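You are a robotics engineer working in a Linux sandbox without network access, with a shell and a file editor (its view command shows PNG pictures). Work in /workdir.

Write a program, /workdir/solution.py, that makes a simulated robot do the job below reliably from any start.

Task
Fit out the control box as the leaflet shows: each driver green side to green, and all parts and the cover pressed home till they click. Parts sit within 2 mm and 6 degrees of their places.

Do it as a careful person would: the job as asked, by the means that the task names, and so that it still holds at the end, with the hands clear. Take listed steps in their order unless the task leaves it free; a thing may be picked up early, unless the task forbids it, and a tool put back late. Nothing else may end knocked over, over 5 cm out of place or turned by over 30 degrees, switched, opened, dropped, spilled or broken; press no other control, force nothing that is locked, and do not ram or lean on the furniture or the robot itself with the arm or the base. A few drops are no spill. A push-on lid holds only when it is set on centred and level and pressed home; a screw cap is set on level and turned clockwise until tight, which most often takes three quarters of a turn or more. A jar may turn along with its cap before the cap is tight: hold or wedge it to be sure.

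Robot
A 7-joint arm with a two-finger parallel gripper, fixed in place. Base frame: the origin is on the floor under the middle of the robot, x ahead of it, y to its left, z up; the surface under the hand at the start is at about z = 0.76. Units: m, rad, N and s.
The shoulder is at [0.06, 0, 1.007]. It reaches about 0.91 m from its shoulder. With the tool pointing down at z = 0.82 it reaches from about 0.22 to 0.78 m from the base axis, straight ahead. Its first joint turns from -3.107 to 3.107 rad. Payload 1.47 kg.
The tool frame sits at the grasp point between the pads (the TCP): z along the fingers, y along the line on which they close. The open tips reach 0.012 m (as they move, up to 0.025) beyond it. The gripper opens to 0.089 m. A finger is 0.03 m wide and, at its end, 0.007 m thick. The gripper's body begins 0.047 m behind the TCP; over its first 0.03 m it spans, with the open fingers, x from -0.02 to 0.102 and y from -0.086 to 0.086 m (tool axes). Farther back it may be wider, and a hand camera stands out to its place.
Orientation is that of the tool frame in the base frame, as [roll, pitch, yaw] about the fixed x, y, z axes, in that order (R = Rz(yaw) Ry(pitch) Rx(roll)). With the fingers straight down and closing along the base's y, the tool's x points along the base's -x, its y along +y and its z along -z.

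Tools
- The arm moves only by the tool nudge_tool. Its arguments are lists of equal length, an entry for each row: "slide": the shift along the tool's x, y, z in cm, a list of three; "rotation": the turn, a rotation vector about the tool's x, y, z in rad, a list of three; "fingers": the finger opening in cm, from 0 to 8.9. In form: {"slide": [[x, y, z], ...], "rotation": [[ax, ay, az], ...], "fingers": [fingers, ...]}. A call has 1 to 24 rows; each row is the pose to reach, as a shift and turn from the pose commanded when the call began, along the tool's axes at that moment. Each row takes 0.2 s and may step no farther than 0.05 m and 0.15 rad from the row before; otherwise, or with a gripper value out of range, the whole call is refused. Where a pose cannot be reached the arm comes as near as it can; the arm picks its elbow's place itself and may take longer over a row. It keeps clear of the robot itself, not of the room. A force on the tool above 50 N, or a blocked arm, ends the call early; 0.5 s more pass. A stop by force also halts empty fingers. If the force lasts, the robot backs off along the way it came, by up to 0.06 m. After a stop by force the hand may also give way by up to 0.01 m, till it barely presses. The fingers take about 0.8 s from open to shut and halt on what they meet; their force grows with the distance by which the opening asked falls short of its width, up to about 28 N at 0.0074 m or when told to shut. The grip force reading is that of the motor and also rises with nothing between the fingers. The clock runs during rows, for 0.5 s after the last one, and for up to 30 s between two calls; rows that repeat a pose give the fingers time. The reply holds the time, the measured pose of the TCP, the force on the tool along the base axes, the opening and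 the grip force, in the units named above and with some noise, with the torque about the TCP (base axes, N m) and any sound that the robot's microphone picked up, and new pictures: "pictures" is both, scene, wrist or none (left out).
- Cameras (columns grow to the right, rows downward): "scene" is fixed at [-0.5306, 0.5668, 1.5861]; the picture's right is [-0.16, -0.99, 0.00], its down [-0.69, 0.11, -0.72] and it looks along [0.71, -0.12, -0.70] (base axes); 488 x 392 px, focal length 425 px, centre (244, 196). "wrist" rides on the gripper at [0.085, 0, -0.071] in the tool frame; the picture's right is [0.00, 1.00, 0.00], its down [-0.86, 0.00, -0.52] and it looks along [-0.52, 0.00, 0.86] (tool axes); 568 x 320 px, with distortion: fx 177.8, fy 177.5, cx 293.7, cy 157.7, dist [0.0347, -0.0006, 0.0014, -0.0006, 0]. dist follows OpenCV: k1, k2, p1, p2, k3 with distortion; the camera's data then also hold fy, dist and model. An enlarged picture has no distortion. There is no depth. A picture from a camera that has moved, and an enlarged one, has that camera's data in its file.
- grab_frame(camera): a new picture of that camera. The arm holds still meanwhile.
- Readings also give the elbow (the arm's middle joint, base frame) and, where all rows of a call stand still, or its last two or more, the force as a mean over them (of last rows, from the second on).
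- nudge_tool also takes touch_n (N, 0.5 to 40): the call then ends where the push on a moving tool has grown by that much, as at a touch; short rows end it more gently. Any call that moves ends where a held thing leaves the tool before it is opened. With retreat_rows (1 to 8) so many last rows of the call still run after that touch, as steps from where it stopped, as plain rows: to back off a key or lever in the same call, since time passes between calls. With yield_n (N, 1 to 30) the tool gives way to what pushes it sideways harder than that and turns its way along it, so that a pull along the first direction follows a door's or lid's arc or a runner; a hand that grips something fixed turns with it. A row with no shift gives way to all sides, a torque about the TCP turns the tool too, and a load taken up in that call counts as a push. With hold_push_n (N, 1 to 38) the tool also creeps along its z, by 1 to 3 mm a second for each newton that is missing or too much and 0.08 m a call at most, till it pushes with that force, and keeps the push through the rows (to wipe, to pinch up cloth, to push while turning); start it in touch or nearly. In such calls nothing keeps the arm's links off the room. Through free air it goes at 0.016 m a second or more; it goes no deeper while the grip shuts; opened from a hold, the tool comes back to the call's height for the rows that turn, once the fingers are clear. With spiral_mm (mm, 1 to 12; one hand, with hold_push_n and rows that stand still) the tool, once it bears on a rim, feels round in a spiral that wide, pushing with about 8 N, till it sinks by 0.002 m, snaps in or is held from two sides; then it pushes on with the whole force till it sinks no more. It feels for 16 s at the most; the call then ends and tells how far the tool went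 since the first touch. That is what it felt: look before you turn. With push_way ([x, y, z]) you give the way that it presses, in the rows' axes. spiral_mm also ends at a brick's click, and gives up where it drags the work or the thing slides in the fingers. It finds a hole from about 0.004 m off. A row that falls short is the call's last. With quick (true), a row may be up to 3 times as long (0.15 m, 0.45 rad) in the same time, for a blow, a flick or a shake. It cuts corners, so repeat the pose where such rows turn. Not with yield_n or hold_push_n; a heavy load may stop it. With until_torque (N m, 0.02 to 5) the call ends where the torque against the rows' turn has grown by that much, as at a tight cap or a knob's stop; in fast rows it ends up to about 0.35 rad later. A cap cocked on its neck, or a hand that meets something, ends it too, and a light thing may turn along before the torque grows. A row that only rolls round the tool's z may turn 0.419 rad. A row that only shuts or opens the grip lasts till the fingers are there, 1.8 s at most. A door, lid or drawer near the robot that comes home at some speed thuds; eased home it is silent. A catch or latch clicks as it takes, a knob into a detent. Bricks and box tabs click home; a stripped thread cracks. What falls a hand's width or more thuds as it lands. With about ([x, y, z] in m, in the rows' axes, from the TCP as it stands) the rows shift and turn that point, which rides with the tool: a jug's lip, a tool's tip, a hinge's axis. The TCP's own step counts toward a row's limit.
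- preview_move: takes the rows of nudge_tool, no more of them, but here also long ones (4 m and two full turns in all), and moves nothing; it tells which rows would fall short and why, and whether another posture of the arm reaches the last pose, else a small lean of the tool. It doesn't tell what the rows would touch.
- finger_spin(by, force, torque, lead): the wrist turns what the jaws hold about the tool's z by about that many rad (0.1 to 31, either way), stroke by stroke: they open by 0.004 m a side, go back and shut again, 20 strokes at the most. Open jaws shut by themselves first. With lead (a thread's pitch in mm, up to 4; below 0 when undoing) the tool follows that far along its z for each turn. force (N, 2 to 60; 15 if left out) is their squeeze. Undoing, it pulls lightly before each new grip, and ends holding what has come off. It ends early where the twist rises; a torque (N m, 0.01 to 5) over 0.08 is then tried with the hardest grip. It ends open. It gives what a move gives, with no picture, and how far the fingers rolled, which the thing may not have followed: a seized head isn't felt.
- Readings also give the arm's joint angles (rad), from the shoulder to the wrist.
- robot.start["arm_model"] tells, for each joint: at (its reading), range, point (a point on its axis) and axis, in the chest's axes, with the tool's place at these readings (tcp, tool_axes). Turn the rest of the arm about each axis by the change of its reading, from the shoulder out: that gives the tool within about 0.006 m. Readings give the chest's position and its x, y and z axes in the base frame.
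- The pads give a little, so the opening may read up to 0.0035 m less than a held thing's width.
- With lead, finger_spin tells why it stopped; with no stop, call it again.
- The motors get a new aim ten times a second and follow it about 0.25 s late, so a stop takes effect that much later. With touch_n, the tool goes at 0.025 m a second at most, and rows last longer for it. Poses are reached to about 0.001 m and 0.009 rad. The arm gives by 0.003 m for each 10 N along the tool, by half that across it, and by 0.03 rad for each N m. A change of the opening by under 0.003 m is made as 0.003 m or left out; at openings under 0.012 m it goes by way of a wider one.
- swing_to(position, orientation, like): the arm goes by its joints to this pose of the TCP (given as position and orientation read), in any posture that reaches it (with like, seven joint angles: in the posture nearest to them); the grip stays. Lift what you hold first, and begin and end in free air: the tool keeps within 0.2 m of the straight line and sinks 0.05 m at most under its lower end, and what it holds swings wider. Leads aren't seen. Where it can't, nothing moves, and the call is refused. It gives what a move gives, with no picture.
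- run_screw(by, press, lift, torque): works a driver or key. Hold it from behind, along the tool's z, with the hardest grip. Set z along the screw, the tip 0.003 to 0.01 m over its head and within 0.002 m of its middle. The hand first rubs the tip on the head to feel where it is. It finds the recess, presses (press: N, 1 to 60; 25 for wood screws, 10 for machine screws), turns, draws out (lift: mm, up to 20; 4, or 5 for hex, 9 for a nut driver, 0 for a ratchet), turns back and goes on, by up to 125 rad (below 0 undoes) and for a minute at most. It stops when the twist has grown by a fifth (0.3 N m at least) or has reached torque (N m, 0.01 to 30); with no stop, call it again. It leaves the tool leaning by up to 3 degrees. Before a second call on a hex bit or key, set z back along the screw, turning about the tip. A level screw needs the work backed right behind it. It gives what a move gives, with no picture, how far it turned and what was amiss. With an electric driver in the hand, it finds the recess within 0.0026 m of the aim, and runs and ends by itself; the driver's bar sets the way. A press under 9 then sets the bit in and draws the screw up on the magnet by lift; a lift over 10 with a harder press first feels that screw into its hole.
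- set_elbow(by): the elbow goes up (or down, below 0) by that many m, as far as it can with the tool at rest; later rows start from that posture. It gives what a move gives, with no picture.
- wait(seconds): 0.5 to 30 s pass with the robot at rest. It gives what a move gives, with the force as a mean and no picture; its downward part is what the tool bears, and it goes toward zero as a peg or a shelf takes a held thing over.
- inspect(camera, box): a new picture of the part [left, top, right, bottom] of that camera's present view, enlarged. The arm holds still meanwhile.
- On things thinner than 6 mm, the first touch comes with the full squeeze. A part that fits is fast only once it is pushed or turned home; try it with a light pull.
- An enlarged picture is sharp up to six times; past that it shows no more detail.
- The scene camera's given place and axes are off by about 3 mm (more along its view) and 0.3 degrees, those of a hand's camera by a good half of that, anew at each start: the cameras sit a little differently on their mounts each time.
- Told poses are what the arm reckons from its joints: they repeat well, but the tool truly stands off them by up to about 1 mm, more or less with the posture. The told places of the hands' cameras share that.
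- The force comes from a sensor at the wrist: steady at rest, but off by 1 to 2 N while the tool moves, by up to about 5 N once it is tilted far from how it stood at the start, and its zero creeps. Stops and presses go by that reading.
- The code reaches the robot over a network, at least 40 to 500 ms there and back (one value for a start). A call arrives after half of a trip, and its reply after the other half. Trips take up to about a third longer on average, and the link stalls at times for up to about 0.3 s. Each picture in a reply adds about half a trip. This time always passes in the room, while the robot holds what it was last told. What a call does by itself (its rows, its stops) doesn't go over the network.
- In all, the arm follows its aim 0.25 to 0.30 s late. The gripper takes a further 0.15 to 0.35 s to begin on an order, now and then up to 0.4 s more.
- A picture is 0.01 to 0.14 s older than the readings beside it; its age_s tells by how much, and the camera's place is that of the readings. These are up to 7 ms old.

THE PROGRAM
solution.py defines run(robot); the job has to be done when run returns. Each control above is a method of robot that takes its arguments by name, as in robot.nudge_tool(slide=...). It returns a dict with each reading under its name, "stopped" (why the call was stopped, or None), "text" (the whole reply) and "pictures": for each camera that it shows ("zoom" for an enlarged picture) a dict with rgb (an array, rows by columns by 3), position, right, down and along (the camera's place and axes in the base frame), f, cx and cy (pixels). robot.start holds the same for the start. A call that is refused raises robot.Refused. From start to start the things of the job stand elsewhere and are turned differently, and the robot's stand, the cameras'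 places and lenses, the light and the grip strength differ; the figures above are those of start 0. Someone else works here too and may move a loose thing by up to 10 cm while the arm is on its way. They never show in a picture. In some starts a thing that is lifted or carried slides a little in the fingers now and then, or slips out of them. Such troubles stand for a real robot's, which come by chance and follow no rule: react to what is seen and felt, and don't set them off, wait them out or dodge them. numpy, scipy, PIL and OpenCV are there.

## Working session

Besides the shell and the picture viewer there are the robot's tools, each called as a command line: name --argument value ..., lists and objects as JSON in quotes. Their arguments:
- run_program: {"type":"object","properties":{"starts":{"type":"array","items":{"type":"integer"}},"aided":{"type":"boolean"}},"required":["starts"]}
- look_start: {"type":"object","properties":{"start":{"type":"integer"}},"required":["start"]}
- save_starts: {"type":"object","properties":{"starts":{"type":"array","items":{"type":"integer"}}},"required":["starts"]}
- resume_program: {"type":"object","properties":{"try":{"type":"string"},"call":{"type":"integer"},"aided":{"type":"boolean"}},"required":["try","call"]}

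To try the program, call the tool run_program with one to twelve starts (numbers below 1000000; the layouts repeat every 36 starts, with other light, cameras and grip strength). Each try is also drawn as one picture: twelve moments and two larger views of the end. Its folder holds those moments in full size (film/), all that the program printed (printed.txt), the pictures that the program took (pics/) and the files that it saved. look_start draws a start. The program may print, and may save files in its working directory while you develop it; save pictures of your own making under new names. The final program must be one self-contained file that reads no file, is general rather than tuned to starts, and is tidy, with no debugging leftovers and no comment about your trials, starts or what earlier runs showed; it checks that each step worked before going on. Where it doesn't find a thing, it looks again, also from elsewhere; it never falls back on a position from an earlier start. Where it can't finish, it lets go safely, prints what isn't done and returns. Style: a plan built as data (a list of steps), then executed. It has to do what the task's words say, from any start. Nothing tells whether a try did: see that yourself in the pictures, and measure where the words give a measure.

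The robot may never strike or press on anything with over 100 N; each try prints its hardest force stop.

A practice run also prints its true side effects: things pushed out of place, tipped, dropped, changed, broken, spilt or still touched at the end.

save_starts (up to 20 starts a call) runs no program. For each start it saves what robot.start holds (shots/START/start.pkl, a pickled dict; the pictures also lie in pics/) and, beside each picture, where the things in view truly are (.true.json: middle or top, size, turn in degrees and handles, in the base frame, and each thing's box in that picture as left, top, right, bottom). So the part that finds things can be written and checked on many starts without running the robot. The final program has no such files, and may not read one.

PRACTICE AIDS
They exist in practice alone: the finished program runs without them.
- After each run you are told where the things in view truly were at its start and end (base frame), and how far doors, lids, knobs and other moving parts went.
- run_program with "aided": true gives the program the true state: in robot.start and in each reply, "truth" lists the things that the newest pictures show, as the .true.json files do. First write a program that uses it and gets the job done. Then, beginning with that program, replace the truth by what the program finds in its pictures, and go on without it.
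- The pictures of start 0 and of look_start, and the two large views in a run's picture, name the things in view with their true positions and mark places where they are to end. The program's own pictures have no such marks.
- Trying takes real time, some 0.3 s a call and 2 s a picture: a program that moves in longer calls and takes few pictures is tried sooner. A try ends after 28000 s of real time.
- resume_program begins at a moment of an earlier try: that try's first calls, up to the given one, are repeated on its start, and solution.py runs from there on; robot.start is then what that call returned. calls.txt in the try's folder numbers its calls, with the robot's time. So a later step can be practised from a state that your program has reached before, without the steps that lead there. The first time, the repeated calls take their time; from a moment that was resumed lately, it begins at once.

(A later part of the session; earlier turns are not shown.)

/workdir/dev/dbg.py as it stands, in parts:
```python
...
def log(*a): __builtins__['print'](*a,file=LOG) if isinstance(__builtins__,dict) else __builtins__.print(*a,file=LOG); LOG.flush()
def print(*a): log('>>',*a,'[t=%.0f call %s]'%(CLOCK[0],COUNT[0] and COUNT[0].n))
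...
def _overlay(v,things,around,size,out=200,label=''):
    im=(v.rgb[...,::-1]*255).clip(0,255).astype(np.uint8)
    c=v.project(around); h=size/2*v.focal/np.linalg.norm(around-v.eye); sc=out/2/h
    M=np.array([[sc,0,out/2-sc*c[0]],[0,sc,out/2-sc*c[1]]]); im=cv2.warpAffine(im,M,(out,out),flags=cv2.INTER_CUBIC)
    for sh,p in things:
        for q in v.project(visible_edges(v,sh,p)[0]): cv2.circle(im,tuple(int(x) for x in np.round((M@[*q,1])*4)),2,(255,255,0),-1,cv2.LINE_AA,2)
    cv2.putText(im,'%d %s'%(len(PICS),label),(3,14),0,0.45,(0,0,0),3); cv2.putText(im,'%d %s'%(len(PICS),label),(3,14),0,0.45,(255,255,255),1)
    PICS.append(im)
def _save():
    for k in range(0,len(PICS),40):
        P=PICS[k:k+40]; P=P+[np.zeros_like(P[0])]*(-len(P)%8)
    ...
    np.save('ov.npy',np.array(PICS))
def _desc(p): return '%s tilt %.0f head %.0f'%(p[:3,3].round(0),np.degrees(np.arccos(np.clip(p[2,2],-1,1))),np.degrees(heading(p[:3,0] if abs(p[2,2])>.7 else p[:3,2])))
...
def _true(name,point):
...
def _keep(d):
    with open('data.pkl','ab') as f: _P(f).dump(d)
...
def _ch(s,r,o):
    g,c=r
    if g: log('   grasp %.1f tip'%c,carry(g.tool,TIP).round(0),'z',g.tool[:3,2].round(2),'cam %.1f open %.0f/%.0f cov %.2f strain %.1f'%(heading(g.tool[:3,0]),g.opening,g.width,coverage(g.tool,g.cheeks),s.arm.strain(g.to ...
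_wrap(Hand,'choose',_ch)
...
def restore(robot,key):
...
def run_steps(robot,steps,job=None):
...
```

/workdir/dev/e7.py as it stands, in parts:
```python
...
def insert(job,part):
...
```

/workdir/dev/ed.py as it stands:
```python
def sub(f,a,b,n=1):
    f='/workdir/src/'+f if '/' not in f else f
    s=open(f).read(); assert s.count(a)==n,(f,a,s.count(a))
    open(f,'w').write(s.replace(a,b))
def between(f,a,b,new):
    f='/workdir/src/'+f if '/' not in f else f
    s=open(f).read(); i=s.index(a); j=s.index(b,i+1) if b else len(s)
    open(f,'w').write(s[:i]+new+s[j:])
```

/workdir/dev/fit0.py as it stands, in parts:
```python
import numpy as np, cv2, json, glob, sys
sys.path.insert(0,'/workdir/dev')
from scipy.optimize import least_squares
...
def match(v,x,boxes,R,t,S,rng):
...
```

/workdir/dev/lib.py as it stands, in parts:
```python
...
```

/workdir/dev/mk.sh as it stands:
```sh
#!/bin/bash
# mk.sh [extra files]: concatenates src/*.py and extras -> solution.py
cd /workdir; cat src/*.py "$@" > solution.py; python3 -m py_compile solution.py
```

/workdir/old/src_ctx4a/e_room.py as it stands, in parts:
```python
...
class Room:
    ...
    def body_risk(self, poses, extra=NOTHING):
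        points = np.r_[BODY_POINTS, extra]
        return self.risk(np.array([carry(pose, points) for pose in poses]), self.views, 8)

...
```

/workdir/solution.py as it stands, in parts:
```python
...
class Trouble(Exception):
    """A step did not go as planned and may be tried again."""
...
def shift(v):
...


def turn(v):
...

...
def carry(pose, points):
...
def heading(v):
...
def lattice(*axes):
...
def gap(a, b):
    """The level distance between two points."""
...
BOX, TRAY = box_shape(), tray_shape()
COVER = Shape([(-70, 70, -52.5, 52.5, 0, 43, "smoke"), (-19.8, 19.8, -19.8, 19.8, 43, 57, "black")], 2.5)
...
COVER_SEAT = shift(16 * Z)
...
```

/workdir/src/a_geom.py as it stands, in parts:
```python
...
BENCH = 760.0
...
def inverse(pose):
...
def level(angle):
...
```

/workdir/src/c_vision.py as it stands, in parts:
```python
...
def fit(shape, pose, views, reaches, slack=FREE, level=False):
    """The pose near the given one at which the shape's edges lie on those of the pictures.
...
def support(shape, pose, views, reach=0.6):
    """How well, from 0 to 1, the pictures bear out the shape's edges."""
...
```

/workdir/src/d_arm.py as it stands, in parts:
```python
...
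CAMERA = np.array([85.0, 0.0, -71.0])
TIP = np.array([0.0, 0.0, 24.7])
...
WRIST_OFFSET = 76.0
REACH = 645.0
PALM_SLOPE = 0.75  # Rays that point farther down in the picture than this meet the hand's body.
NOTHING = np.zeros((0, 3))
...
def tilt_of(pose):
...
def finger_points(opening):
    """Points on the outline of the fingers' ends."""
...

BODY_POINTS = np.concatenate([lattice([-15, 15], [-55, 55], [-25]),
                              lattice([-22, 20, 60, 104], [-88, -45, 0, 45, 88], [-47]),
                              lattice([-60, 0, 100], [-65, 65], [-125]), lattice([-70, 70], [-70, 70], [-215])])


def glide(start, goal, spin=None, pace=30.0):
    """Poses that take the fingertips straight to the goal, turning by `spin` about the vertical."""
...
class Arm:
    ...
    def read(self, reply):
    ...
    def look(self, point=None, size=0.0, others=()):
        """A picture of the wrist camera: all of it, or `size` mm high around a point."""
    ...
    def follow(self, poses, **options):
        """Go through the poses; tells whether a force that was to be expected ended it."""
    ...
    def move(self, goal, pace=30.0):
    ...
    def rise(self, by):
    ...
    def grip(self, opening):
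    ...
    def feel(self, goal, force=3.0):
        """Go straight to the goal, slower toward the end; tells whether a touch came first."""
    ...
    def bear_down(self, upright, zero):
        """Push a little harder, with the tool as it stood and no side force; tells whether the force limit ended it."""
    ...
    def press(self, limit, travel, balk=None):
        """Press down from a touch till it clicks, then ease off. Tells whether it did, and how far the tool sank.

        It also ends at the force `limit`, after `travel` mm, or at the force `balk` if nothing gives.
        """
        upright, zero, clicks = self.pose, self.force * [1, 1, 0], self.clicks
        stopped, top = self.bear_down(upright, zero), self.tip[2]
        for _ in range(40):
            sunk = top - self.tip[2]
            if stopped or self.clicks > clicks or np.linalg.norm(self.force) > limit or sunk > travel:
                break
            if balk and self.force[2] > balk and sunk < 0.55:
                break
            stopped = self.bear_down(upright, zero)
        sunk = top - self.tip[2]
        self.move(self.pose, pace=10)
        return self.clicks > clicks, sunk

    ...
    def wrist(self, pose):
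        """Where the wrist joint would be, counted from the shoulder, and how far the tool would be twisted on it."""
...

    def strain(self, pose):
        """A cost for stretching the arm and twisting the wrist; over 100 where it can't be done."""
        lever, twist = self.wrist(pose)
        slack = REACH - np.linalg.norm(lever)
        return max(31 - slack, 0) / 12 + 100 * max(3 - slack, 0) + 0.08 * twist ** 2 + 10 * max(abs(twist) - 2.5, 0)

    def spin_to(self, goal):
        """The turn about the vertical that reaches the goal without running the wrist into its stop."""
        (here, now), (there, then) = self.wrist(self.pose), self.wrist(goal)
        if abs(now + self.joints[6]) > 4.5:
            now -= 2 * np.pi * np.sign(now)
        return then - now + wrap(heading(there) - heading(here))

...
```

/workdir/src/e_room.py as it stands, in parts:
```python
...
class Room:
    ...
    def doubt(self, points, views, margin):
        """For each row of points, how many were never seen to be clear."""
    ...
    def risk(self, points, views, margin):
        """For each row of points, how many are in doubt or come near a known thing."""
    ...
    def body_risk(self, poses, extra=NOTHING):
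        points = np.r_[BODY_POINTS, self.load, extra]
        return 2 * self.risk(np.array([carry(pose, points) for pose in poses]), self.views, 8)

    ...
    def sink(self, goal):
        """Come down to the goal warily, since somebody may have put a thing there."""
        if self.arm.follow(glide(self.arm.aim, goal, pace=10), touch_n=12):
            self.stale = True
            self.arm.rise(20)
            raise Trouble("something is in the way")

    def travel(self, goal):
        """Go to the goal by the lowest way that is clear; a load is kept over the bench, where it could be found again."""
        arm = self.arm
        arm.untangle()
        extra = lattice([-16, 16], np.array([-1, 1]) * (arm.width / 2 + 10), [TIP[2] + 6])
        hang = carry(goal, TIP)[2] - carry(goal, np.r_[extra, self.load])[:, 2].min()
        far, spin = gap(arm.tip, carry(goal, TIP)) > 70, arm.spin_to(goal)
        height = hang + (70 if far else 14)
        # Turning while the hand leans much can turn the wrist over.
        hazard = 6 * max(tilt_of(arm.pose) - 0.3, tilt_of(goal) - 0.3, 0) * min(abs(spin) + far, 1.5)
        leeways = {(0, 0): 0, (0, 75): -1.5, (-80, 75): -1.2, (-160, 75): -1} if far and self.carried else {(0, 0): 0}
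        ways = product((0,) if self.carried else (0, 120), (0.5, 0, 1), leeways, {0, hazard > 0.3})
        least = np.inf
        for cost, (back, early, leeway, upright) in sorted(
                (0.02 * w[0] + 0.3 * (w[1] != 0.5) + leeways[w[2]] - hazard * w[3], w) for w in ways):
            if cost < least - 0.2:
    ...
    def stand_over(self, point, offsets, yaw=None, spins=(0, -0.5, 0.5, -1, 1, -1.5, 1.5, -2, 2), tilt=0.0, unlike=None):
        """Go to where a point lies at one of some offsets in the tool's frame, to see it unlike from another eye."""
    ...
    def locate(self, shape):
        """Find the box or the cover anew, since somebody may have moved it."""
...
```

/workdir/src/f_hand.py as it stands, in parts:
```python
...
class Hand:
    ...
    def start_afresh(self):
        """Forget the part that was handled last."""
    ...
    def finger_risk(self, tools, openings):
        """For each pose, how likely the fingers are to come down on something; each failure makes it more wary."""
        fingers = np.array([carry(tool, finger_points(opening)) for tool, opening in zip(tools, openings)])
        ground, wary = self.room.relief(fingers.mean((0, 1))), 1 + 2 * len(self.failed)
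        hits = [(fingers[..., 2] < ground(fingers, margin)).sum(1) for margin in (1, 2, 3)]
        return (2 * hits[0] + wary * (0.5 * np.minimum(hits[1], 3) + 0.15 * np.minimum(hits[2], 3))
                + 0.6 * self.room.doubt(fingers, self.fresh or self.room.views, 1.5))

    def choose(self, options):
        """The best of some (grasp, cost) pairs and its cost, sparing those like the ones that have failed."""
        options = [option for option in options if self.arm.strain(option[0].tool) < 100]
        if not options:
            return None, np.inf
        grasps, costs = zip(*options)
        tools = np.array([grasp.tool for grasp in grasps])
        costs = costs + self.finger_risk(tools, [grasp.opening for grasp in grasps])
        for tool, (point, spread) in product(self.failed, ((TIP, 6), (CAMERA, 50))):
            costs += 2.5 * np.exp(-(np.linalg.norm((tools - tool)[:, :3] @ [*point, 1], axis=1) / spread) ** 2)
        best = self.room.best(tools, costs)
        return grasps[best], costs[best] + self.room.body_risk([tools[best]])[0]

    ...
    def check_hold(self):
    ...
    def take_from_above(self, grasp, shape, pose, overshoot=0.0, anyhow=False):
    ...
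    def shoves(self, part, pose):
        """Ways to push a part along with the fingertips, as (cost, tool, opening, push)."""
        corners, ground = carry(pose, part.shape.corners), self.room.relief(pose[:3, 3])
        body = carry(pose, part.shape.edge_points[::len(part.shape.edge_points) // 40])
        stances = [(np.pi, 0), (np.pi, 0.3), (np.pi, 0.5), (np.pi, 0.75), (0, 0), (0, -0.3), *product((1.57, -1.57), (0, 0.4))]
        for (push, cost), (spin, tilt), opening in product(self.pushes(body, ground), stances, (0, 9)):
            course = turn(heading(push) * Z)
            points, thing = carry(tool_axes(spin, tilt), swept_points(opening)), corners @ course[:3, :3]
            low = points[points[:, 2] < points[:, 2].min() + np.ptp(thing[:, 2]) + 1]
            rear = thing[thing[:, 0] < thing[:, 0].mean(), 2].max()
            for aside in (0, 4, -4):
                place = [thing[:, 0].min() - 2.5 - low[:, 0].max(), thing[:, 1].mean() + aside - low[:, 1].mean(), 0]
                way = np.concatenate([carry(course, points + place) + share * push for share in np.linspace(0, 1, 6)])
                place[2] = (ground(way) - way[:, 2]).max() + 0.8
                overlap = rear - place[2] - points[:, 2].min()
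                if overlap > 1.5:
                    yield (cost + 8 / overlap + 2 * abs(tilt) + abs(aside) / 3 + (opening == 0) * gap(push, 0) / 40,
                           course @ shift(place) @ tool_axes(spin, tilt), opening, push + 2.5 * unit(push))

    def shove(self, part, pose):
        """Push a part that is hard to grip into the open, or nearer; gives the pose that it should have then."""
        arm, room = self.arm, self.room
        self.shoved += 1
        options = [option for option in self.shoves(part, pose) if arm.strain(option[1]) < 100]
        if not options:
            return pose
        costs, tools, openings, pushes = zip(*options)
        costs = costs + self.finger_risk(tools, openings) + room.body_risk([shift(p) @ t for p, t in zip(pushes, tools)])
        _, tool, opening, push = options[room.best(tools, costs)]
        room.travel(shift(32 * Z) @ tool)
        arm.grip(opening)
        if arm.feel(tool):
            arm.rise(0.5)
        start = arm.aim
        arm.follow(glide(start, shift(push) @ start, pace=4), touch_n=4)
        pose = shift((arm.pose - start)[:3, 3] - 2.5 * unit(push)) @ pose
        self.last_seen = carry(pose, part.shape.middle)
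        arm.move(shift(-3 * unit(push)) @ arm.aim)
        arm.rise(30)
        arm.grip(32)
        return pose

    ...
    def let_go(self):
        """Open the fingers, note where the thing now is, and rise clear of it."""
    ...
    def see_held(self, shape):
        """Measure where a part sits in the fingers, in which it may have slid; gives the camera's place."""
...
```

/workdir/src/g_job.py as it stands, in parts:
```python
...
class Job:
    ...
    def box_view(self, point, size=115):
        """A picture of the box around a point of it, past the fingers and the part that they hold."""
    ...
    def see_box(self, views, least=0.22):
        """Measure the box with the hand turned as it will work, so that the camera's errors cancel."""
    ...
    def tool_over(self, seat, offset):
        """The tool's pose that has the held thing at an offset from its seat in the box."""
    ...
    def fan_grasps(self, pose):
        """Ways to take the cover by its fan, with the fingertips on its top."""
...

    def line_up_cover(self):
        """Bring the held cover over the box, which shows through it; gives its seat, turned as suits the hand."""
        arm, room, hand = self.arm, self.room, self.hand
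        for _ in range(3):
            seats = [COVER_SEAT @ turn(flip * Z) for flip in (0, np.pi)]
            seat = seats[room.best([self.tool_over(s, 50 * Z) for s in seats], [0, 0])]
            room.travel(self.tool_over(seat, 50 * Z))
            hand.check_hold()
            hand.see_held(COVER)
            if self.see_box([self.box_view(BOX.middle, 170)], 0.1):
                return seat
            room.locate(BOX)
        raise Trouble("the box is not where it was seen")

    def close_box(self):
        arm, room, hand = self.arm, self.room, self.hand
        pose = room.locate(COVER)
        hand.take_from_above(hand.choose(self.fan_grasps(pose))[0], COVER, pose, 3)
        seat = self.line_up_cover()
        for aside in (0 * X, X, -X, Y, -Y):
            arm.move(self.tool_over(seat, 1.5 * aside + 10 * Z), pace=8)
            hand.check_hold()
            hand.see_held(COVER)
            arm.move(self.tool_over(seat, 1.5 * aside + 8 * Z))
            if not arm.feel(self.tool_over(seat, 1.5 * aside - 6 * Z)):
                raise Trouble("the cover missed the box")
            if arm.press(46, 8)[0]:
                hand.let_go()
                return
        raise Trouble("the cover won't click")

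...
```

```bash
cd /workdir; cp -r src old/src_ctx6; cat > /tmp/e1.py <<'P'
import sys; sys.path.insert(0,'/workdir/dev')
from ed import *
sub('d_arm.py','''BODY_POINTS = np.concatenate([lattice([-15, 15], [-55, 55], [-25]),
                              lattice([-22, 20, 60, 104], [-88, -45, 0, 45, 88], [-47]),
                              lattice([-60, 0, 100], [-65, 65], [-125]), lattice([-70, 70], [-70, 70], [-215])])
''','''def girdle(back, front, half, z, pitch=32):
    """Points around a rectangle across the tool."""
    xs = np.linspace(back, front, 2 + int((front - back) / pitch))
    ys = np.linspace(-half, half, 2 + int(2 * half / pitch))
    return np.r_[lattice(xs, ys[[0, -1]], [z]), lattice(xs[[0, -1]], ys[1:-1], [z])]


BODY_POINTS = np.concatenate([
    lattice([-15, 15], [-55, 55], [-25]), lattice([20, 60], [-45, 0, 45], [-47]),
    girdle(-22, 104, 88, -47), girdle(-40, 104, 75, -80), girdle(-48, 100, 65, -120, 38),
    girdle(-50, 60, 55, -165, 38), girdle(-70, 70, 70, -215, 50)])
''')
sub('e_room.py','return 2 * self.risk(np.array([carry(pose, points) for pose in poses]), self.views, 8)','return self.risk(np.array([carry(pose, points) for pose in poses]), self.views, 8)')
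sub('d_arm.py','REACH = 645.0\n','UPPER_ARM, FOREARM = 297.7, 351.0\nREACH = 645.0\n')
between('d_arm.py','    def strain(self, pose):','    def spin_to(','''    def kink(self, pose, lever):
        """How far the fingers point from where the wrist turns over: along the forearm's roll axis, or above it."""
        length = np.linalg.norm(lever)
        droop = np.arccos(min((length ** 2 + FOREARM ** 2 - UPPER_ARM ** 2) / (2 * length * FOREARM), 1)) + 0.22
        out, aside, up = pose[:3, 2] @ turn(heading(lever) * Z)[:3, :3]
        return np.hypot(aside, max(np.arcsin(lever[2] / length) - droop - np.arctan2(up, out), 0))

    def strain(self, pose):
        """A cost for stretching the arm and for twisting or straightening the wrist; over 100 where it can't be done."""
        lever, twist = self.wrist(pose)
        slack = REACH - np.linalg.norm(lever)
        return (max(31 - slack, 0) / 12 + 100 * max(3 - slack, 0) + 0.08 * twist ** 2 + 10 * max(abs(twist) - 2.5, 0)
                + 25 * max(0.3 - self.kink(pose, lever), 0))

''')
sub('d_arm.py','''        sunk = top - self.tip[2]
        self.move(self.pose, pace=10)
''','''        if self.clicks > clicks and not stopped and self.force[2] < 30:
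            self.bear_down(upright, zero)
        sunk = top - self.tip[2]
        self.move(self.pose, pace=10)
''')
sub('e_room.py','''        if self.arm.follow(glide(self.arm.aim, goal, pace=10), touch_n=12):''','''        tilting = abs(tilt_of(goal) - tilt_of(self.arm.pose)) > 0.2
        if self.arm.follow(glide(self.arm.aim, goal, pace=10), touch_n=12 if tilting else 6):''')
# shove
sub('f_hand.py','''        """For each pose, how likely the fingers are to come down on something; each failure makes it more wary."""
''','''        """For each pose, how likely the fingers are to come down on something, the more so if the like has failed."""
''')
sub('f_hand.py','''        return (2 * hits[0] + wary * (0.5 * np.minimum(hits[1], 3) + 0.15 * np.minimum(hits[2], 3))
                + 0.6 * self.room.doubt(fingers, self.fresh or self.room.views, 1.5))
''','''        alike = sum(np.exp(-(np.linalg.norm((tools - tool)[:, :3] @ [*point, 1], axis=1) / spread) ** 2)
                    for tool, (point, spread) in product(self.failed, ((TIP, 6), (CAMERA, 50))))
        return (2 * hits[0] + wary * (0.5 * np.minimum(hits[1], 3) + 0.15 * np.minimum(hits[2], 3)) + 2.5 * alike
                + 0.6 * self.room.doubt(fingers, self.fresh or self.room.views, 1.5))
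''')
sub('f_hand.py','''        for tool, (point, spread) in product(self.failed, ((TIP, 6), (CAMERA, 50))):
            costs += 2.5 * np.exp(-(np.linalg.norm((tools - tool)[:, :3] @ [*point, 1], axis=1) / spread) ** 2)
''','')
sub('f_hand.py','''"""The best of some (grasp, cost) pairs and its cost, sparing those like the ones that have failed."""''','''"""The best of some (grasp, cost) pairs, and its cost with all risks."""''')
sub('f_hand.py','''        stances = [(np.pi, 0), (np.pi, 0.3), (np.pi, 0.5), (np.pi, 0.75), (0, 0), (0, -0.3), *product((1.57, -1.57), (0, 0.4))]
''','''        stances = [*product([np.pi], (0, 0.3, 0.5, 0.75)), (0, 0), (0, -0.3), *product((1.57, -1.57), (-0.3, 0, 0.4))]
''')
sub('f_hand.py','''        costs = costs + self.finger_risk(tools, openings) + room.body_risk([shift(p) @ t for p, t in zip(pushes, tools)])
        _, tool, opening, push = options[room.best(tools, costs)]
        room.travel(shift(32 * Z) @ tool)
        arm.grip(opening)
        if arm.feel(tool):
            arm.rise(0.5)
''','''        ends = [shift(push) @ tool for push, tool in zip(pushes, tools)]
        best = room.best(tools, costs + self.finger_risk(np.array(tools), openings) + room.body_risk(ends))
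        _, tool, opening, push = options[best]
        self.failed.append(tool)
        room.travel(shift(32 * Z) @ tool)
        arm.grip(opening)
        if arm.feel(tool):
            arm.rise(0.5)
        if carry(arm.pose, finger_points(opening))[:, 2].min() > carry(pose, part.shape.corners)[:, 2].max() - 1.5:
            raise Trouble("the hand came down on something")
        self.failed.pop()
''')
between('g_job.py','    def line_up_cover(self):','    def close_box(','''    def hold_over_box(self):
        """Bring the held cover over the box; gives its seat, turned as suits the hand."""
        seats = [COVER_SEAT @ turn(flip * Z) for flip in (0, np.pi)]
        tools = [self.tool_over(seat, 50 * Z) for seat in seats]
        best = self.room.best(tools, [0, 0])
        self.room.travel(tools[best])
        self.hand.check_hold()
        self.hand.see_held(COVER)
        return seats[best]

    def box_stayed(self):
        """Whether the box, seen dimly through the held cover, still stands where it was measured."""
        box = self.room.poses[BOX]
        seen = self.see_box([self.box_view(BOX.middle, 170)], 0.09) and gap(self.room.poses[BOX][:3, 3], box[:3, 3]) < 4
        self.room.poses[BOX] = box
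        return seen

''')
sub('g_job.py','''        seat = self.line_up_cover()
''','''        seat = self.hold_over_box()
        if not self.box_stayed():
            room.locate(BOX)
            seat = self.hold_over_box()
''')
P
python3 /tmp/e1.py; sed -i 's/s.finger_risk(\[g.tool\]/s.finger_risk(g.tool[None]/' dev/dbg.py; bash dev/mk.sh; python3 -c "
import solution as s; print(len(s.BODY_POINTS))"; cat /tmp/a3.py 2>/dev/null | head -40; ls ck | grep -E "^(53257|12419|00101)"
```

```text
90
exec(open('/workdir/dev/lib.py').read())
import re
for run,step,tip,cam in (('028_start6','Y',(640,179,775.),-.1),('028_start8','extruder',(758,-8,775.),-.5),('028_start9','bed',(708,17,775.),.5),('028_start6','Z',(530,369,787.),-1.8),('028_start6','X',(455,247,775.),1.9),('028_start11','X',(710,-72,777.),-1.9)):
    t=open('/workdir/runs/%s/log.txt'%run).read(); key=re.search(r'fit the %s.*\n== ck (\S+)'%step,t).group(1)
    job=offline(key); arm,room,hand=job.arm,job.room,job.hand
    arm.untangle=lambda:None; room.sink=lambda g: None
    room.carried=PARTS[0].shape; room.load=lattice([-8,8],[-10,10],[10,28]); arm.width=20
    for yaw in (.3,.3+np.pi):
        arm.follow([tool_at(np.array(tip),tool_axes(cam))]); t0=time.process_time(); room.travel(tool_at(hand.stage[:3,3]+17*Z,tool_axes(yaw)))
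        R=np.array([carry(p,TIP)-[0,0,760] for p in arm.route]); print(run,step,'cpu %.2f'%(time.process_time()-t0),R[::2,2].round().astype(int),R[R[:,2].argmax()].round())
00101_104_3.pkl
00101_181_4.pkl
00101_24_2.pkl
00101_260_5.pkl
00101_338_6.pkl
00101_414_7.pkl
00101_433_7.pkl
00101_493_8.pkl
00101_558_9.pkl
00101_608_10.pkl
12419_111_2.pkl
12419_190_3.pkl
12419_226_3.pkl
12419_24_2.pkl
12419_340_4.pkl
12419_45_2.pkl
12419_499_4.pkl
12419_588_5.pkl
12419_693_6.pkl
12419_753_7.pkl
12419_831_8.pkl
12419_893_9.pkl
12419_919_10.pkl
53257_177_4.pkl
53257_191_4.pkl
53257_207_4.pkl
53257_23_2.pkl
53257_240_4.pkl
53257_339_5.pkl
53257_415_6.pkl
53257_457_6.pkl
53257_524_7.pkl
53257_636_8.pkl
53257_699_9.pkl
53257_727_10.pkl
53257_99_3.pkl
```

```bash
cd /workdir; python3 /tmp/a3.py 2>&1 | cut -c1-170; cat > /tmp/r.py <<'P'
def run(robot): run_steps(robot,[3,4],restore(robot,'12419_190'))
P
bash dev/mk.sh dev/dbg.py /tmp/r.py
```

```text
Traceback (most recent call last):
  File "/tmp/a3.py", line 9, in <module>
    arm.follow([tool_at(np.array(tip),tool_axes(cam))]); t0=time.process_time(); room.travel(tool_at(hand.stage[:3,3]+17*Z,tool_axes(yaw)))
                                                                                 ~~~~~~~~~~~^^^^^^^^^^^^^^^^^^^^^^^^^^^^^^^^^^^^^^^^^^^^^^^
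  File "src", line 2093, in _trav
  File "src", line 1029, in travel
  File "src", line 999, in route
  File "src", line 972, in body_risk
  File "src", line 960, in risk
AttributeError: 'Room' object has no attribute 'clamps'
```

resume_program --try "030_start18" --call 190 --aided true

```text
start 18: the program ran to its end; ended at 1574 s after 486 calls; force stops 1, the hardest at 50 N; side effects: none; picture: runs/031_start18/film.png
truly, at the start (base frame, m): control box middle [0.581, 0.031, 0.774], turned -85.0 degrees; motor driver middle [0.655, 0.271, 0.768], turned 120.0 degrees; motor driver middle [0.45, 0.251, 0.767], turned 10.0 degrees; motor driver middle [0.529, 0.336, 0.768], turned 69.0 degrees; extruder driver middle [0.443, 0.326, 0.767], turned 78.0 degrees; ten-amp fuse middle [0.499, 0.023, 0.762], turned -58.0 degrees; twenty-amp fuse middle [0.424, 0.008, 0.762], turned -180.0 degrees; bed relay middle [0.629, 0.216, 0.768], turned 59.0 degrees; fan cover middle [0.535, -0.232, 0.789], turned 109.0 degrees; flux brush middle [0.665, 0.04, 0.769], turned -90.0 degrees; test cradle clamp middle [0.75, 0.007, 0.847], turned to 105.0 degrees (shut 0.0, open 105.0); antistatic holder middle [0.542, 0.24, 0.766], turned -90.0 degrees; lithium cell middle [0.698, 0.119, 0.769], turned -85.0 degrees; test cradle middle [0.755, -0.06, 0.776], turned -90.0 degrees; lithium cell middle [0.761, 0.109, 0.769], turned -85.0 degrees; black banana plug middle [0.793, -0.04, 0.793], turned -90.0 degrees
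truly, at the end (base frame, m): control box middle [0.581, 0.031, 0.774], turned -84.0 degrees; motor driver middle [0.605, 0.049, 0.792], turned -85.0 degrees; motor driver middle [0.601, 0.079, 0.793], turned -84.0 degrees; motor driver middle [0.607, 0.019, 0.793], turned -84.0 degrees; extruder driver middle [0.443, 0.326, 0.767], turned 78.0 degrees; ten-amp fuse middle [0.499, 0.023, 0.762], turned -58.0 degrees; twenty-amp fuse middle [0.424, 0.008, 0.762], turned -180.0 degrees; bed relay middle [0.629, 0.216, 0.768], turned 59.0 degrees; fan cover middle [0.535, -0.232, 0.789], turned 109.0 degrees; flux brush middle [0.665, 0.04, 0.769], turned -90.0 degrees; test cradle clamp middle [0.75, 0.007, 0.847], turned to 105.0 degrees (shut 0.0, open 105.0); lithium cell middle [0.698, 0.119, 0.769], turned -85.0 degrees; test cradle middle [0.755, -0.06, 0.776], turned -90.0 degrees; lithium cell middle [0.761, 0.109, 0.769], turned -85.0 degrees; black banana plug middle [0.793, -0.04, 0.793], turned -90.0 degrees; black test lead middle [0.812, 0.001, 0.775]
truly, parts that move: test cradle clamp turns from 0 (shut) to 105 (open) degrees: 105 at the start, 105 to 105 on the way, 105 at the end; soldering station power switch turns from -12 (shut) to 12 (open) degrees: -12 at the start, -12 to -12 on the way, -12 at the end; soldering station heat dial turns from 0 (shut) to 180 (open) degrees: 0 at the start, 0 to 0 on the way, 0 at the end; heat gun trigger slides from 0 (shut) to 8 (open) mm: -0 at the start, -0 to -0 on the way, -0 at the end
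```

```bash
cd /workdir; cut -c1-190 runs/031_start18/log.txt
```

```text
>> fit the Y driver [t=0 call 190]
== ck 53806_190
  examine [656. 274. 768.] 0.35 [651. 268. 771.] tilt 120 head 30 err 0.6,1 pic 0
   grasp 5.1 tip [652. 269. 764.] z [ 0.1   0.11 -0.99] cam -2.3 open 31/21 cov 0.80 strain 1.9 risk 0.0 0.7
   gripped w 15.6 held [ 2.   0.7 19.9]
   weight 0.12
  examine [ 450. -421.  768.] 0.42 [ 453. -420.  771.] tilt 120 head -149 err 0.3,1 pic 1
   gripped w 15.1 held [-4.1 -0.  22.8]
  examine [ 462. -420.  777.] 0.33 [ 487. -414.  777.] tilt 112 head -2 err 4.7,17 WRONG pic 2
   grasp 1.0 tip [ 489. -413.  765.] z [ 0.02  0.17 -0.99] cam -0.1 open 25/15 cov 1.00 strain 0.0 risk 0.0 0.0
   gripped w 15.6 held [-2.3 -0.  12.7]
   weight -0.14
  examine [ 449. -422.  774.] 0.42 [ 452. -421.  770.] tilt 95 head -167 err 0.4,0 pic 3
   gripped w 15.1 held [-4.2  0.  26.8]
  examine [ 464. -421.  772.] 0.37 [ 465. -420.  765.] tilt 0 head 102 err 0.6,0 pic 4
   grasp -0.8 tip [ 465. -420.  766.] z [ 0.  0. -1.] cam 1.8 open 30/20 cov 0.74 strain 1.5 risk 0.0 0.0
   gripped w 20.4 held [ 0.3  0.  26. ]
   weight 0.10
     STOP stopped in row 10: the held thing left the tool; the commanded pose is [] tip [ 517. -332.  836.] F [-0.2 -0.6 -0.4] w 0.0
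>>   stopped in row 10: the held thing left the tool [t=650 call 286]
== ck 53806_290
  examine [ 517. -332.  768.] 0.00   pic 4
  examine [ 676. -463.  768.] 0.44 [ 680. -469.  770.] tilt 95 head 153 err 0.5,0 pic 5
   grasp 4.6 tip [ 685. -471.  768.] z [ 0.39 -0.2  -0.9 ] cam -0.5 open 25/15 cov 0.74 strain 0.0 risk 0.0 0.0
   gripped w 15.1 held [-4.5 -0.  20. ]
   weight -0.24
     STOP stopped in row 5: the held thing left the tool; the commanded pose is  [] tip [ 638. -436.  832.] F [ 0.2 -0.4 -0.4] w 0.0
>>   stopped in row 5: the held thing left the tool [t=702 call 311]
== ck 53806_315
  examine [ 627. -430.  768.] 0.00   pic 5
  examine [ 710. -463.  768.] 0.43 [ 704. -465.  765.] tilt 0 head 55 err 0.7,0 pic 6
   grasp 7.2 tip [ 707. -467.  768.] z [ 0.35 -0.25 -0.9 ] cam -0.6 open 25/15 cov 0.61 strain 0.0 risk 2.2 0.0
   gripped w 15.1 held [-4.7  0.  25.2]
   weight -0.02
  examine [ 454. -421.  771.] 0.51 [ 454. -421.  766.] tilt 0 head 18 err 0.4,0 pic 7
   grasp -0.8 tip [ 454. -421.  766.] z [-0.  0. -1.] cam 0.3 open 30/20 cov 0.74 strain 0.1 risk 0.0 0.0
   gripped w 20.4 held [-0.6  0.  26.1]
   weight -0.01
>>   the fingers don't hold it as they should [t=807 call 356]
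     early touch 17.3 [ 0.4 -0.4  0.1]
   put_aside
== ck 53806_364
  examine [ 464. -420.  768.] 0.32 [ 461. -420.  766.] tilt 2 head -84 err 0.9,2 pic 8
   grasp -0.8 tip [ 461. -420.  767.] z [ 0.01  0.03 -1.  ] cam -1.5 open 30/20 cov 0.74 strain 0.0 risk 0.0 0.0
   gripped w 20.4 held [-0.1  0.  25.8]
   weight 0.10
>>   the fingers don't hold it as they should [t=862 call 379]
     early touch 14.1 [ 0.1 -0.7  0.1]
   put_aside
   survey
stage [442. 240. 760.] head -0.45 edge [392.   0. 760.] cover [ 535. -233.  760.] box [581.  31. 760.] mount [-0.5  0.3  4.1]
== ck 53806_410
  examine [ 464. -420.  768.] 0.33 [ 461. -419.  765.] tilt 2 head -85 err 0.5,2 pic 9
   grasp 0.0 tip [ 461. -419.  766.] z [-0.01  0.03 -1.  ] cam -1.5 open 30/20 cov 0.74 strain 0.0 risk 0.0 0.0
   gripped w 20.4 held [ 0.1 -0.  24.7]
   weight -0.07
   held 0.43 d [ 0.1  0.  -0. ] [ 0.  -1.4  0.2] pic 10
   box True 0.46 d [-0.1 -0.2 -0.4] [-0.  -0.  -0.1]
   box True 0.43 d [-0.   0.1  0. ] [ 0.  -0.   0.1]
   held 0.30 d [-0.2  0.  -0.2] [-0.1 -0.9  0.1] pic 11
   held 0.33 d [ 0.1  0.  -0.2] [ 0.1 -1.1  0. ] pic 12
   rim d [0.6 0.  0.2]
   press (False, np.float64(4.6)) z0 793.0 0.5@3 1.0@6 1.5@9 1.7@12 2.1@15 2.3@17 2.4@20 3.5@24 5.0@24 5.0@28 5.0@32 5.0@35 5.0@39 5.1@40 5.1@41 side 2
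   press (True, np.float64(2.0)) z0 805.6 0.1@4 0.2@7 0.2@9 0.9@12 2.1@13 side 1
   sits True share 0.88 sup 0.43 [ 1.  0. -0.] pic 13
>> fit the Z driver [t=1025 call 468]
== ck 53806_468
  examine [530. 356. 768.] 0.53 [539. 360. 768.] tilt 102 head 162 err 0.1,0 pic 14
   grasp 23.6 tip [534. 353. 767.] z [ 0.21  0.01 -0.98] cam -1.5 open 38/28 cov 0.42 strain 0.4 risk 0.0 14.6
   SHOVE [539. 360. 768.] -> [550. 364. 769.] z [-0.08  0.29 -0.95]
  examine [544. 365. 768.] 0.53 [547. 363. 768.] tilt 102 head 160 err 0.5,0 pic 15
   grasp 25.3 tip [545. 359. 766.] z [-0.15  0.26 -0.96] cam -1.0 open 35/30 cov 0.35 strain 0.2 risk 5.9 9.4
   SHOVE [547. 363. 768.] -> [559. 367. 770.] z [-0.07  0.29 -0.95]
  examine [553. 369. 769.] 0.49 [555. 366. 768.] tilt 102 head 159 err 0.6,0 pic 16
   grasp 22.1 tip [553. 362. 766.] z [-0.14  0.26 -0.96] cam -1.1 open 40/30 cov 0.36 strain 0.2 risk 6.0 7.4
   SHOVE [555. 366. 768.] -> [567. 369. 770.] z [-0.08  0.29 -0.96]
  examine [561. 371. 769.] 0.56 [564. 368. 768.] tilt 102 head 156 err 0.3,0 pic 17
   grasp 18.1 tip [562. 364. 766.] z [-0.13  0.27 -0.96] cam -1.1 open 40/30 cov 0.34 strain 0.2 risk 4.2 4.9
   SHOVE [564. 368. 768.] -> [574. 371. 768.] z [-0.08  0.29 -0.95]
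  examine [569. 373. 767.] 0.70 [572. 370. 768.] tilt 102 head 154 err 0.4,0 pic 18
   grasp 17.2 tip [570. 367. 766.] z [-0.12  0.27 -0.96] cam -1.2 open 35/30 cov 0.33 strain 0.2 risk 3.1 3.6
     early touch 13.3 [ 0.3 -1.2 -0.8]
>>   the fingers came down on something [t=1292 call 555]
== ck 53806_557
  examine [567. 373. 767.] 0.57 [572. 370. 768.] tilt 102 head 154 err 0.4,0 pic 19
   grasp 16.6 tip [570. 367. 766.] z [-0.12  0.27 -0.96] cam -1.2 open 40/30 cov 0.35 strain 0.2 risk 6.2 1.7
     early touch 9.6 [ 0.2 -1.3 -0.3]
>>   the fingers came down on something [t=1337 call 570]
== ck 53806_572
  examine [567. 373. 767.] 0.52 [572. 370. 768.] tilt 102 head 154 err 0.5,0 pic 20
   grasp 19.6 tip [567. 374. 768.] z [-0.18  0.4  -0.9 ] cam -1.2 open 40/30 cov 0.36 strain 0.2 risk 10.2 0.3
   gripped w 21.1 held [ 5.6 -1.6 23.7]
   weight 0.01
     carried up to 333 cpu 0.4
  examine [437. 243. 767.] 0.48 [441. 243. 768.] tilt 102 head 137 err 0.6,0 pic 21
   grasp 0.6 tip [440. 244. 761.] z [ 0.  0. -1.] cam -0.8 open 30/20 cov 0.91 strain 0.1 risk 0.0 0.0
   gripped w 20.4 held [ 2.4 -0.  17.8]
   weight -0.13
  examine [437. 243. 767.] 0.56 [442. 240. 768.] tilt 102 head 155 err 0.3,0 pic 22
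     UNTANGLE [ 2.4  -0.3  -1.85  2.23 -0.38  0.85  0.21] -> [ 0.52  0.1  -0.01  1.4  -0.    1.64  0.  ]
   gripped w 20.4 held [-6.3 -0.  27. ]
  examine [452. 240. 772.] 0.50 [453. 240. 766.] tilt 0 head 155 err 0.4,0 pic 23
   grasp 0.4 tip [453. 240. 766.] z [-0. -0. -1.] cam -0.4 open 30/20 cov 0.74 strain 0.1 risk 0.0 0.0
   gripped w 20.4 held [-0.5 -0.  25.6]
   weight -0.04
   held 0.49 d [ 0.1  0.1 -0.3] [ 0.2 -0.   0. ] pic 24
   box True 0.52 d [ 0.3 -0.2  0.3] [-0.  -0.   0.2]
   box True 0.50 d [-0.   0.1 -0.2] [-0.  -0.  -0.1]
   held 0.46 d [ 0.1  0.  -0.3] [0.1 0.5 0. ] pic 25
   held 0.43 d [ 0.  -0.  -0.1] [-0.1  0.5  0. ] pic 26
   rim d [-0.3 -0.   0.1]
   press (True, np.float64(5.5)) z0 794.1 1.1@4 1.4@6 1.6@9 1.9@13 2.6@15 2.8@18 2.9@22 6.6@19 6.6@22 side 3
   sits True share 0.87 sup 0.39 [-0.  1.  0.] pic 27
>> END cpu 114 rss 401 [(-1, -1), (-1, -1), (-1, -1)] [t=1574 call 676]
```

```bash
cd /workdir; python3 - <<'P'
import re,glob,numpy as np
def vec(s): return np.array([float(x) for x in s.split()])
for f in sorted(glob.glob('runs/0[23]*/log.txt')):
    L=open(f).read().split('\n'); part='';edge=None;last=''
    for i,l in enumerate(L):
        if l.startswith('>> fit') or l.startswith('>> put'): part=l[11:22]
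        m=re.search(r'edge \[(.*?)\]',l)
        if m: edge=vec(m.group(1))[0]
        m=re.search(r'gripped w ([\d.]+)',l)
        if m: w=m.group(1)
        if 'STOP' in l and 'left the tool' in l:
            m=re.search(r'row (\d+).*tip \[(.*?)\]',l); tip=vec(m.group(2)); 
            for l2 in L[i+1:i+40]:
                e=re.match(r'\s*examine \[.*?\] ([\d.]+) \[(.*?)\]',l2)
                if e and float(e.group(1))>.23:
                    p=vec(e.group(2)); print(f[5:16],part,'w',w,'row',m.group(1),'tip',tip,'d',(p-tip)[:2],'|%.0f|'%np.linalg.norm((p-tip)[:2]),'depth',edge and tip[0]-edge,'->',edge and p[0]-edge); break
            else: print(f[5:16],part,'w',w,'tip',tip,'NOT FOUND')
P
```

```text
023_start10  w 24.9 tip [776. -12. 796.] NOT FOUND
026_start2/ X driver [t w 20.3 row 9 tip [ 542. -223.  836.] d [ -3. -55.] |55| depth 98.0 -> 95.0
026_start2/ Z driver [t w 20.3 row 7 tip [ 503. -401.  777.] d [17. 23.] |29| depth 59.0 -> 76.0
027_start6/ Y driver [t w 22.5 row 6 tip [518. 271. 843.] d [-9. 55.] |56| depth 126.0 -> 117.0
027_start6/ Y driver [t w 20.4 row 5 tip [ 466. -340.  836.] d [ 11. -74.] |75| depth 74.0 -> 85.0
027_start6/ Y driver [t w 20.4 row 3 tip [ 465. -400.  808.] d [ -9. -31.] |32| depth 73.0 -> 64.0
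027_start6/ Z driver [t w 20.4 tip [567. -46. 896.] NOT FOUND
027_start7/ Z driver [t w 20.4 row 7 tip [ 506. -421.  817.] d [-52. -20.] |56| depth 62.0 -> 10.0
028_start11 Z driver [t w 20.4 row 5 tip [ 534. -420.  809.] d [ -8. -41.] |42| depth 90.0 -> 82.0
028_start11 Z driver [t w 15.1 row 11 tip [ 508. -421.  791.] d [-30.  22.] |37| depth 64.0 -> 34.0
028_start11 Z driver [t w 20.4 row 14 tip [ 505. -421.  791.] d [-13.   2.] |13| depth 61.0 -> 48.0
028_start11 10 A fuse [ w 19.2 row 10 tip [ 565. -244.  840.] d [111.  -4.] |111| depth 125.0 -> 236.0
028_start11 he cover [t w 40.1 tip [580. -80. 872.] NOT FOUND
028_start6/ 20 A fuse [ w 19.2 row 10 tip [517. -73. 837.] d [-17.  31.] |35| depth 125.0 -> 108.0
028_start9/ 20 A fuse [ w 19.3 row 20 tip [ 636. -207.  839.] d [ 23. -46.] |51| depth 144.0 -> 167.0
029_start12 extruder dr w 20.5 tip [812. -85. 860.] NOT FOUND
029_start13 10 A fuse [ w 21.6 row 10 tip [676.  29. 835.] d [68. 41.] |79| depth 232.0 -> 300.0
030_start13 10 A fuse [ w 19.2 row 10 tip [ 570. -366.  839.] d [  50. -103.] |114| depth 126.0 -> 176.0
030_start13 20 A fuse [ w 19.2 row 10 tip [ 573. -240.  836.] d [-94.   5.] |94| depth 129.0 -> 35.0
030_start18 X driver [t w 20.4 row 14 tip [526. 200. 842.] d [-81.  49.] |95| depth 134.0 -> 53.0
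030_start18 X driver [t w 20.4 row 4 tip [ 512. -421.  831.] d [-10. -11.] |15| depth 120.0 -> 110.0
030_start18 20 A fuse [ w 19.2 row 11 tip [505. -82. 837.] d [-1. 39.] |39| depth 113.0 -> 112.0
031_start18 Y driver [t w 20.4 row 10 tip [ 517. -332.  836.] d [ 163. -137.] |213| depth None -> None
031_start18 Y driver [t w 15.1 row 5 tip [ 638. -436.  832.] d [ 66. -29.] |72| depth None -> None
```

```bash
cd /workdir; cat > /tmp/e2.py <<'P'
import sys; sys.path.insert(0,'/workdir/dev')
from ed import *
sub('e_room.py','height = hang + (70 if far else 14)','height = hang + (14 if not far else 40 if self.carried else 70)')
P
python3 /tmp/e2.py; cat > dev/drop.py <<'P'
def run(robot):
    job=restore(robot,KEY); arm,room,hand=job.arm,job.room,job.hand
    try:
        pose=room.locate(COVER)
        hand.take_from_above(hand.choose(job.fan_grasps(pose))[0],COVER,pose,3)
        seat=job.hold_over_box()
        log('stayed',job.box_stayed())
        if FORCE:
            b=room.poses[BOX]; room.locate(BOX); log('d',(inverse(b)@room.poses[BOX])[:3,3]); seat=job.hold_over_box()
        for off in OFFS:
            room.travel(job.tool_over(seat,[*off,50]))
            arm.grip(55); hand.let_go()
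            near=room.poses[COVER][:3,3]*[1,1,0]+Z*BENCH
            room.stand_over(near,[(45,0,250)]); V=[arm.look(near,380)]
            t=_true('fan cover',near); mid=np.array(t['centre'])*1000
            for o in ((70,0,130),(0,30,140)):
                room.stand_over(mid,[np.array(o)]); V.append(arm.look(mid,200))
            t=_true('fan cover',near); log('drop',off,t,_true('control box',near))
            _keep(dict(kind='drop',views=V,near=near,before=room.poses[COVER],box=room.poses[BOX],truth=t,tbox=_true('control box',near)))
            for v in V: _overlay(v,[],mid,200)
            # re-take by the truth
            best=None
            for a in np.arange(12)*np.pi/6:
                p=shift(mid)@turn(np.radians(t['tilt'])*level(a))@turn(np.radians(t['yaw'])*Z)@shift([0,0,-29.3])
                p=fit(COVER,p,V,(3,2,1.5,1),(1,1,1,.05,.05,.05)); s=support(COVER,p,V,1.5)
                if best is None or s>best[0]: best=s,p
            log('  by truth %.2f'%best[0],_desc(best[1])); _overlay(V[1],[(COVER,best[1])],mid,200)
            pose=room.poses[COVER]=best[1]; hand.start_afresh()
            hand.take_from_above(hand.choose(job.fan_grasps(pose))[0],COVER,pose,3)
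            seat=job.hold_over_box(); log('stayed',job.box_stayed())
    except Exception: log(traceback.format_exc())
    finally: _save()
P
echo "KEY='00101_558'; FORCE=True; OFFS=[(0,0),(8,5),(-30,10),(10,-45),(75,20),(0,80)]" > /tmp/k.py; bash dev/mk.sh dev/dbg.py /tmp/k.py dev/drop.py
```

```text
(no output)
```

resume_program --try "030_start16" --call 558 --aided true

```text
start 16: the program ran to its end; ended at 1522 s after 131 calls; force stops 0; side effects: flux brush tipped; flux brush was pushed out of place; cb cover is still touched; picture: runs/032_start16/film.png
truly, at the start (base frame, m): control box middle [0.556, 0.08, 0.774], turned -76.0 degrees; motor driver middle [0.587, 0.199, 0.771], turned -43.0 degrees; motor driver middle [0.44, -0.026, 0.767], turned -105.0 degrees; motor driver middle [0.638, 0.304, 0.767], turned 15.0 degrees; extruder driver middle [0.53, 0.369, 0.772], turned 115.0 degrees; ten-amp fuse middle [0.593, 0.235, 0.767], turned 0.0 degrees; twenty-amp fuse middle [0.46, 0.171, 0.762], turned -83.0 degrees; bed relay middle [0.447, 0.244, 0.768], turned -153.0 degrees; fan cover middle [0.557, -0.215, 0.789], turned 96.0 degrees; tweezers middle [0.67, -0.285, 0.763], turned -2.0 degrees; spliced lead middle [0.71, -0.35, 0.764], turned -80.0 degrees; sensor board middle [0.685, -0.16, 0.764], turned -85.0 degrees; heat gun trigger middle [0.785, -0.485, 0.868], slid to -0.0 (shut 0.0, open 0.008); heat gun middle [0.775, -0.485, 0.857], turned -90.0 degrees; blinker board middle [0.75, -0.18, 0.764], turned -102.0 degrees
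truly, at the end (base frame, m): control box middle [0.555, 0.08, 0.774], turned -77.0 degrees; motor driver middle [0.569, 0.129, 0.793], turned -77.0 degrees; motor driver middle [0.582, 0.071, 0.793], turned -77.0 degrees; motor driver middle [0.576, 0.1, 0.793], turned -77.0 degrees; extruder driver middle [0.589, 0.041, 0.792], turned -77.0 degrees; ten-amp fuse middle [0.524, 0.119, 0.79], turned -79.0 degrees; twenty-amp fuse middle [0.53, 0.091, 0.79], turned -77.0 degrees; bed relay middle [0.538, 0.059, 0.797], turned 104.0 degrees; fan cover middle [0.557, 0.08, 0.854], turned 104.0 degrees; flux brush middle [0.686, 0.089, 0.765], turned -85.0 degrees; test cradle clamp middle [0.75, 0.057, 0.847], turned to 105.0 degrees (shut 0.0, open 105.0); lithium cell middle [0.698, 0.169, 0.769], turned -85.0 degrees; lithium cell middle [0.761, 0.159, 0.769], turned -85.0 degrees; test cradle middle [0.755, -0.01, 0.776], turned -90.0 degrees; antistatic holder middle [0.542, 0.29, 0.766], turned -90.0 degrees; black banana plug middle [0.793, 0.01, 0.793], turned -90.0 degrees
truly, parts that move: heat gun trigger slides from 0 (shut) to 8 (open) mm: -0 at the start, -0 to -0 on the way, -0 at the end; test cradle clamp turns from 0 (shut) to 105 (open) degrees: 105 at the start, 105 to 105 on the way, 105 at the end
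```

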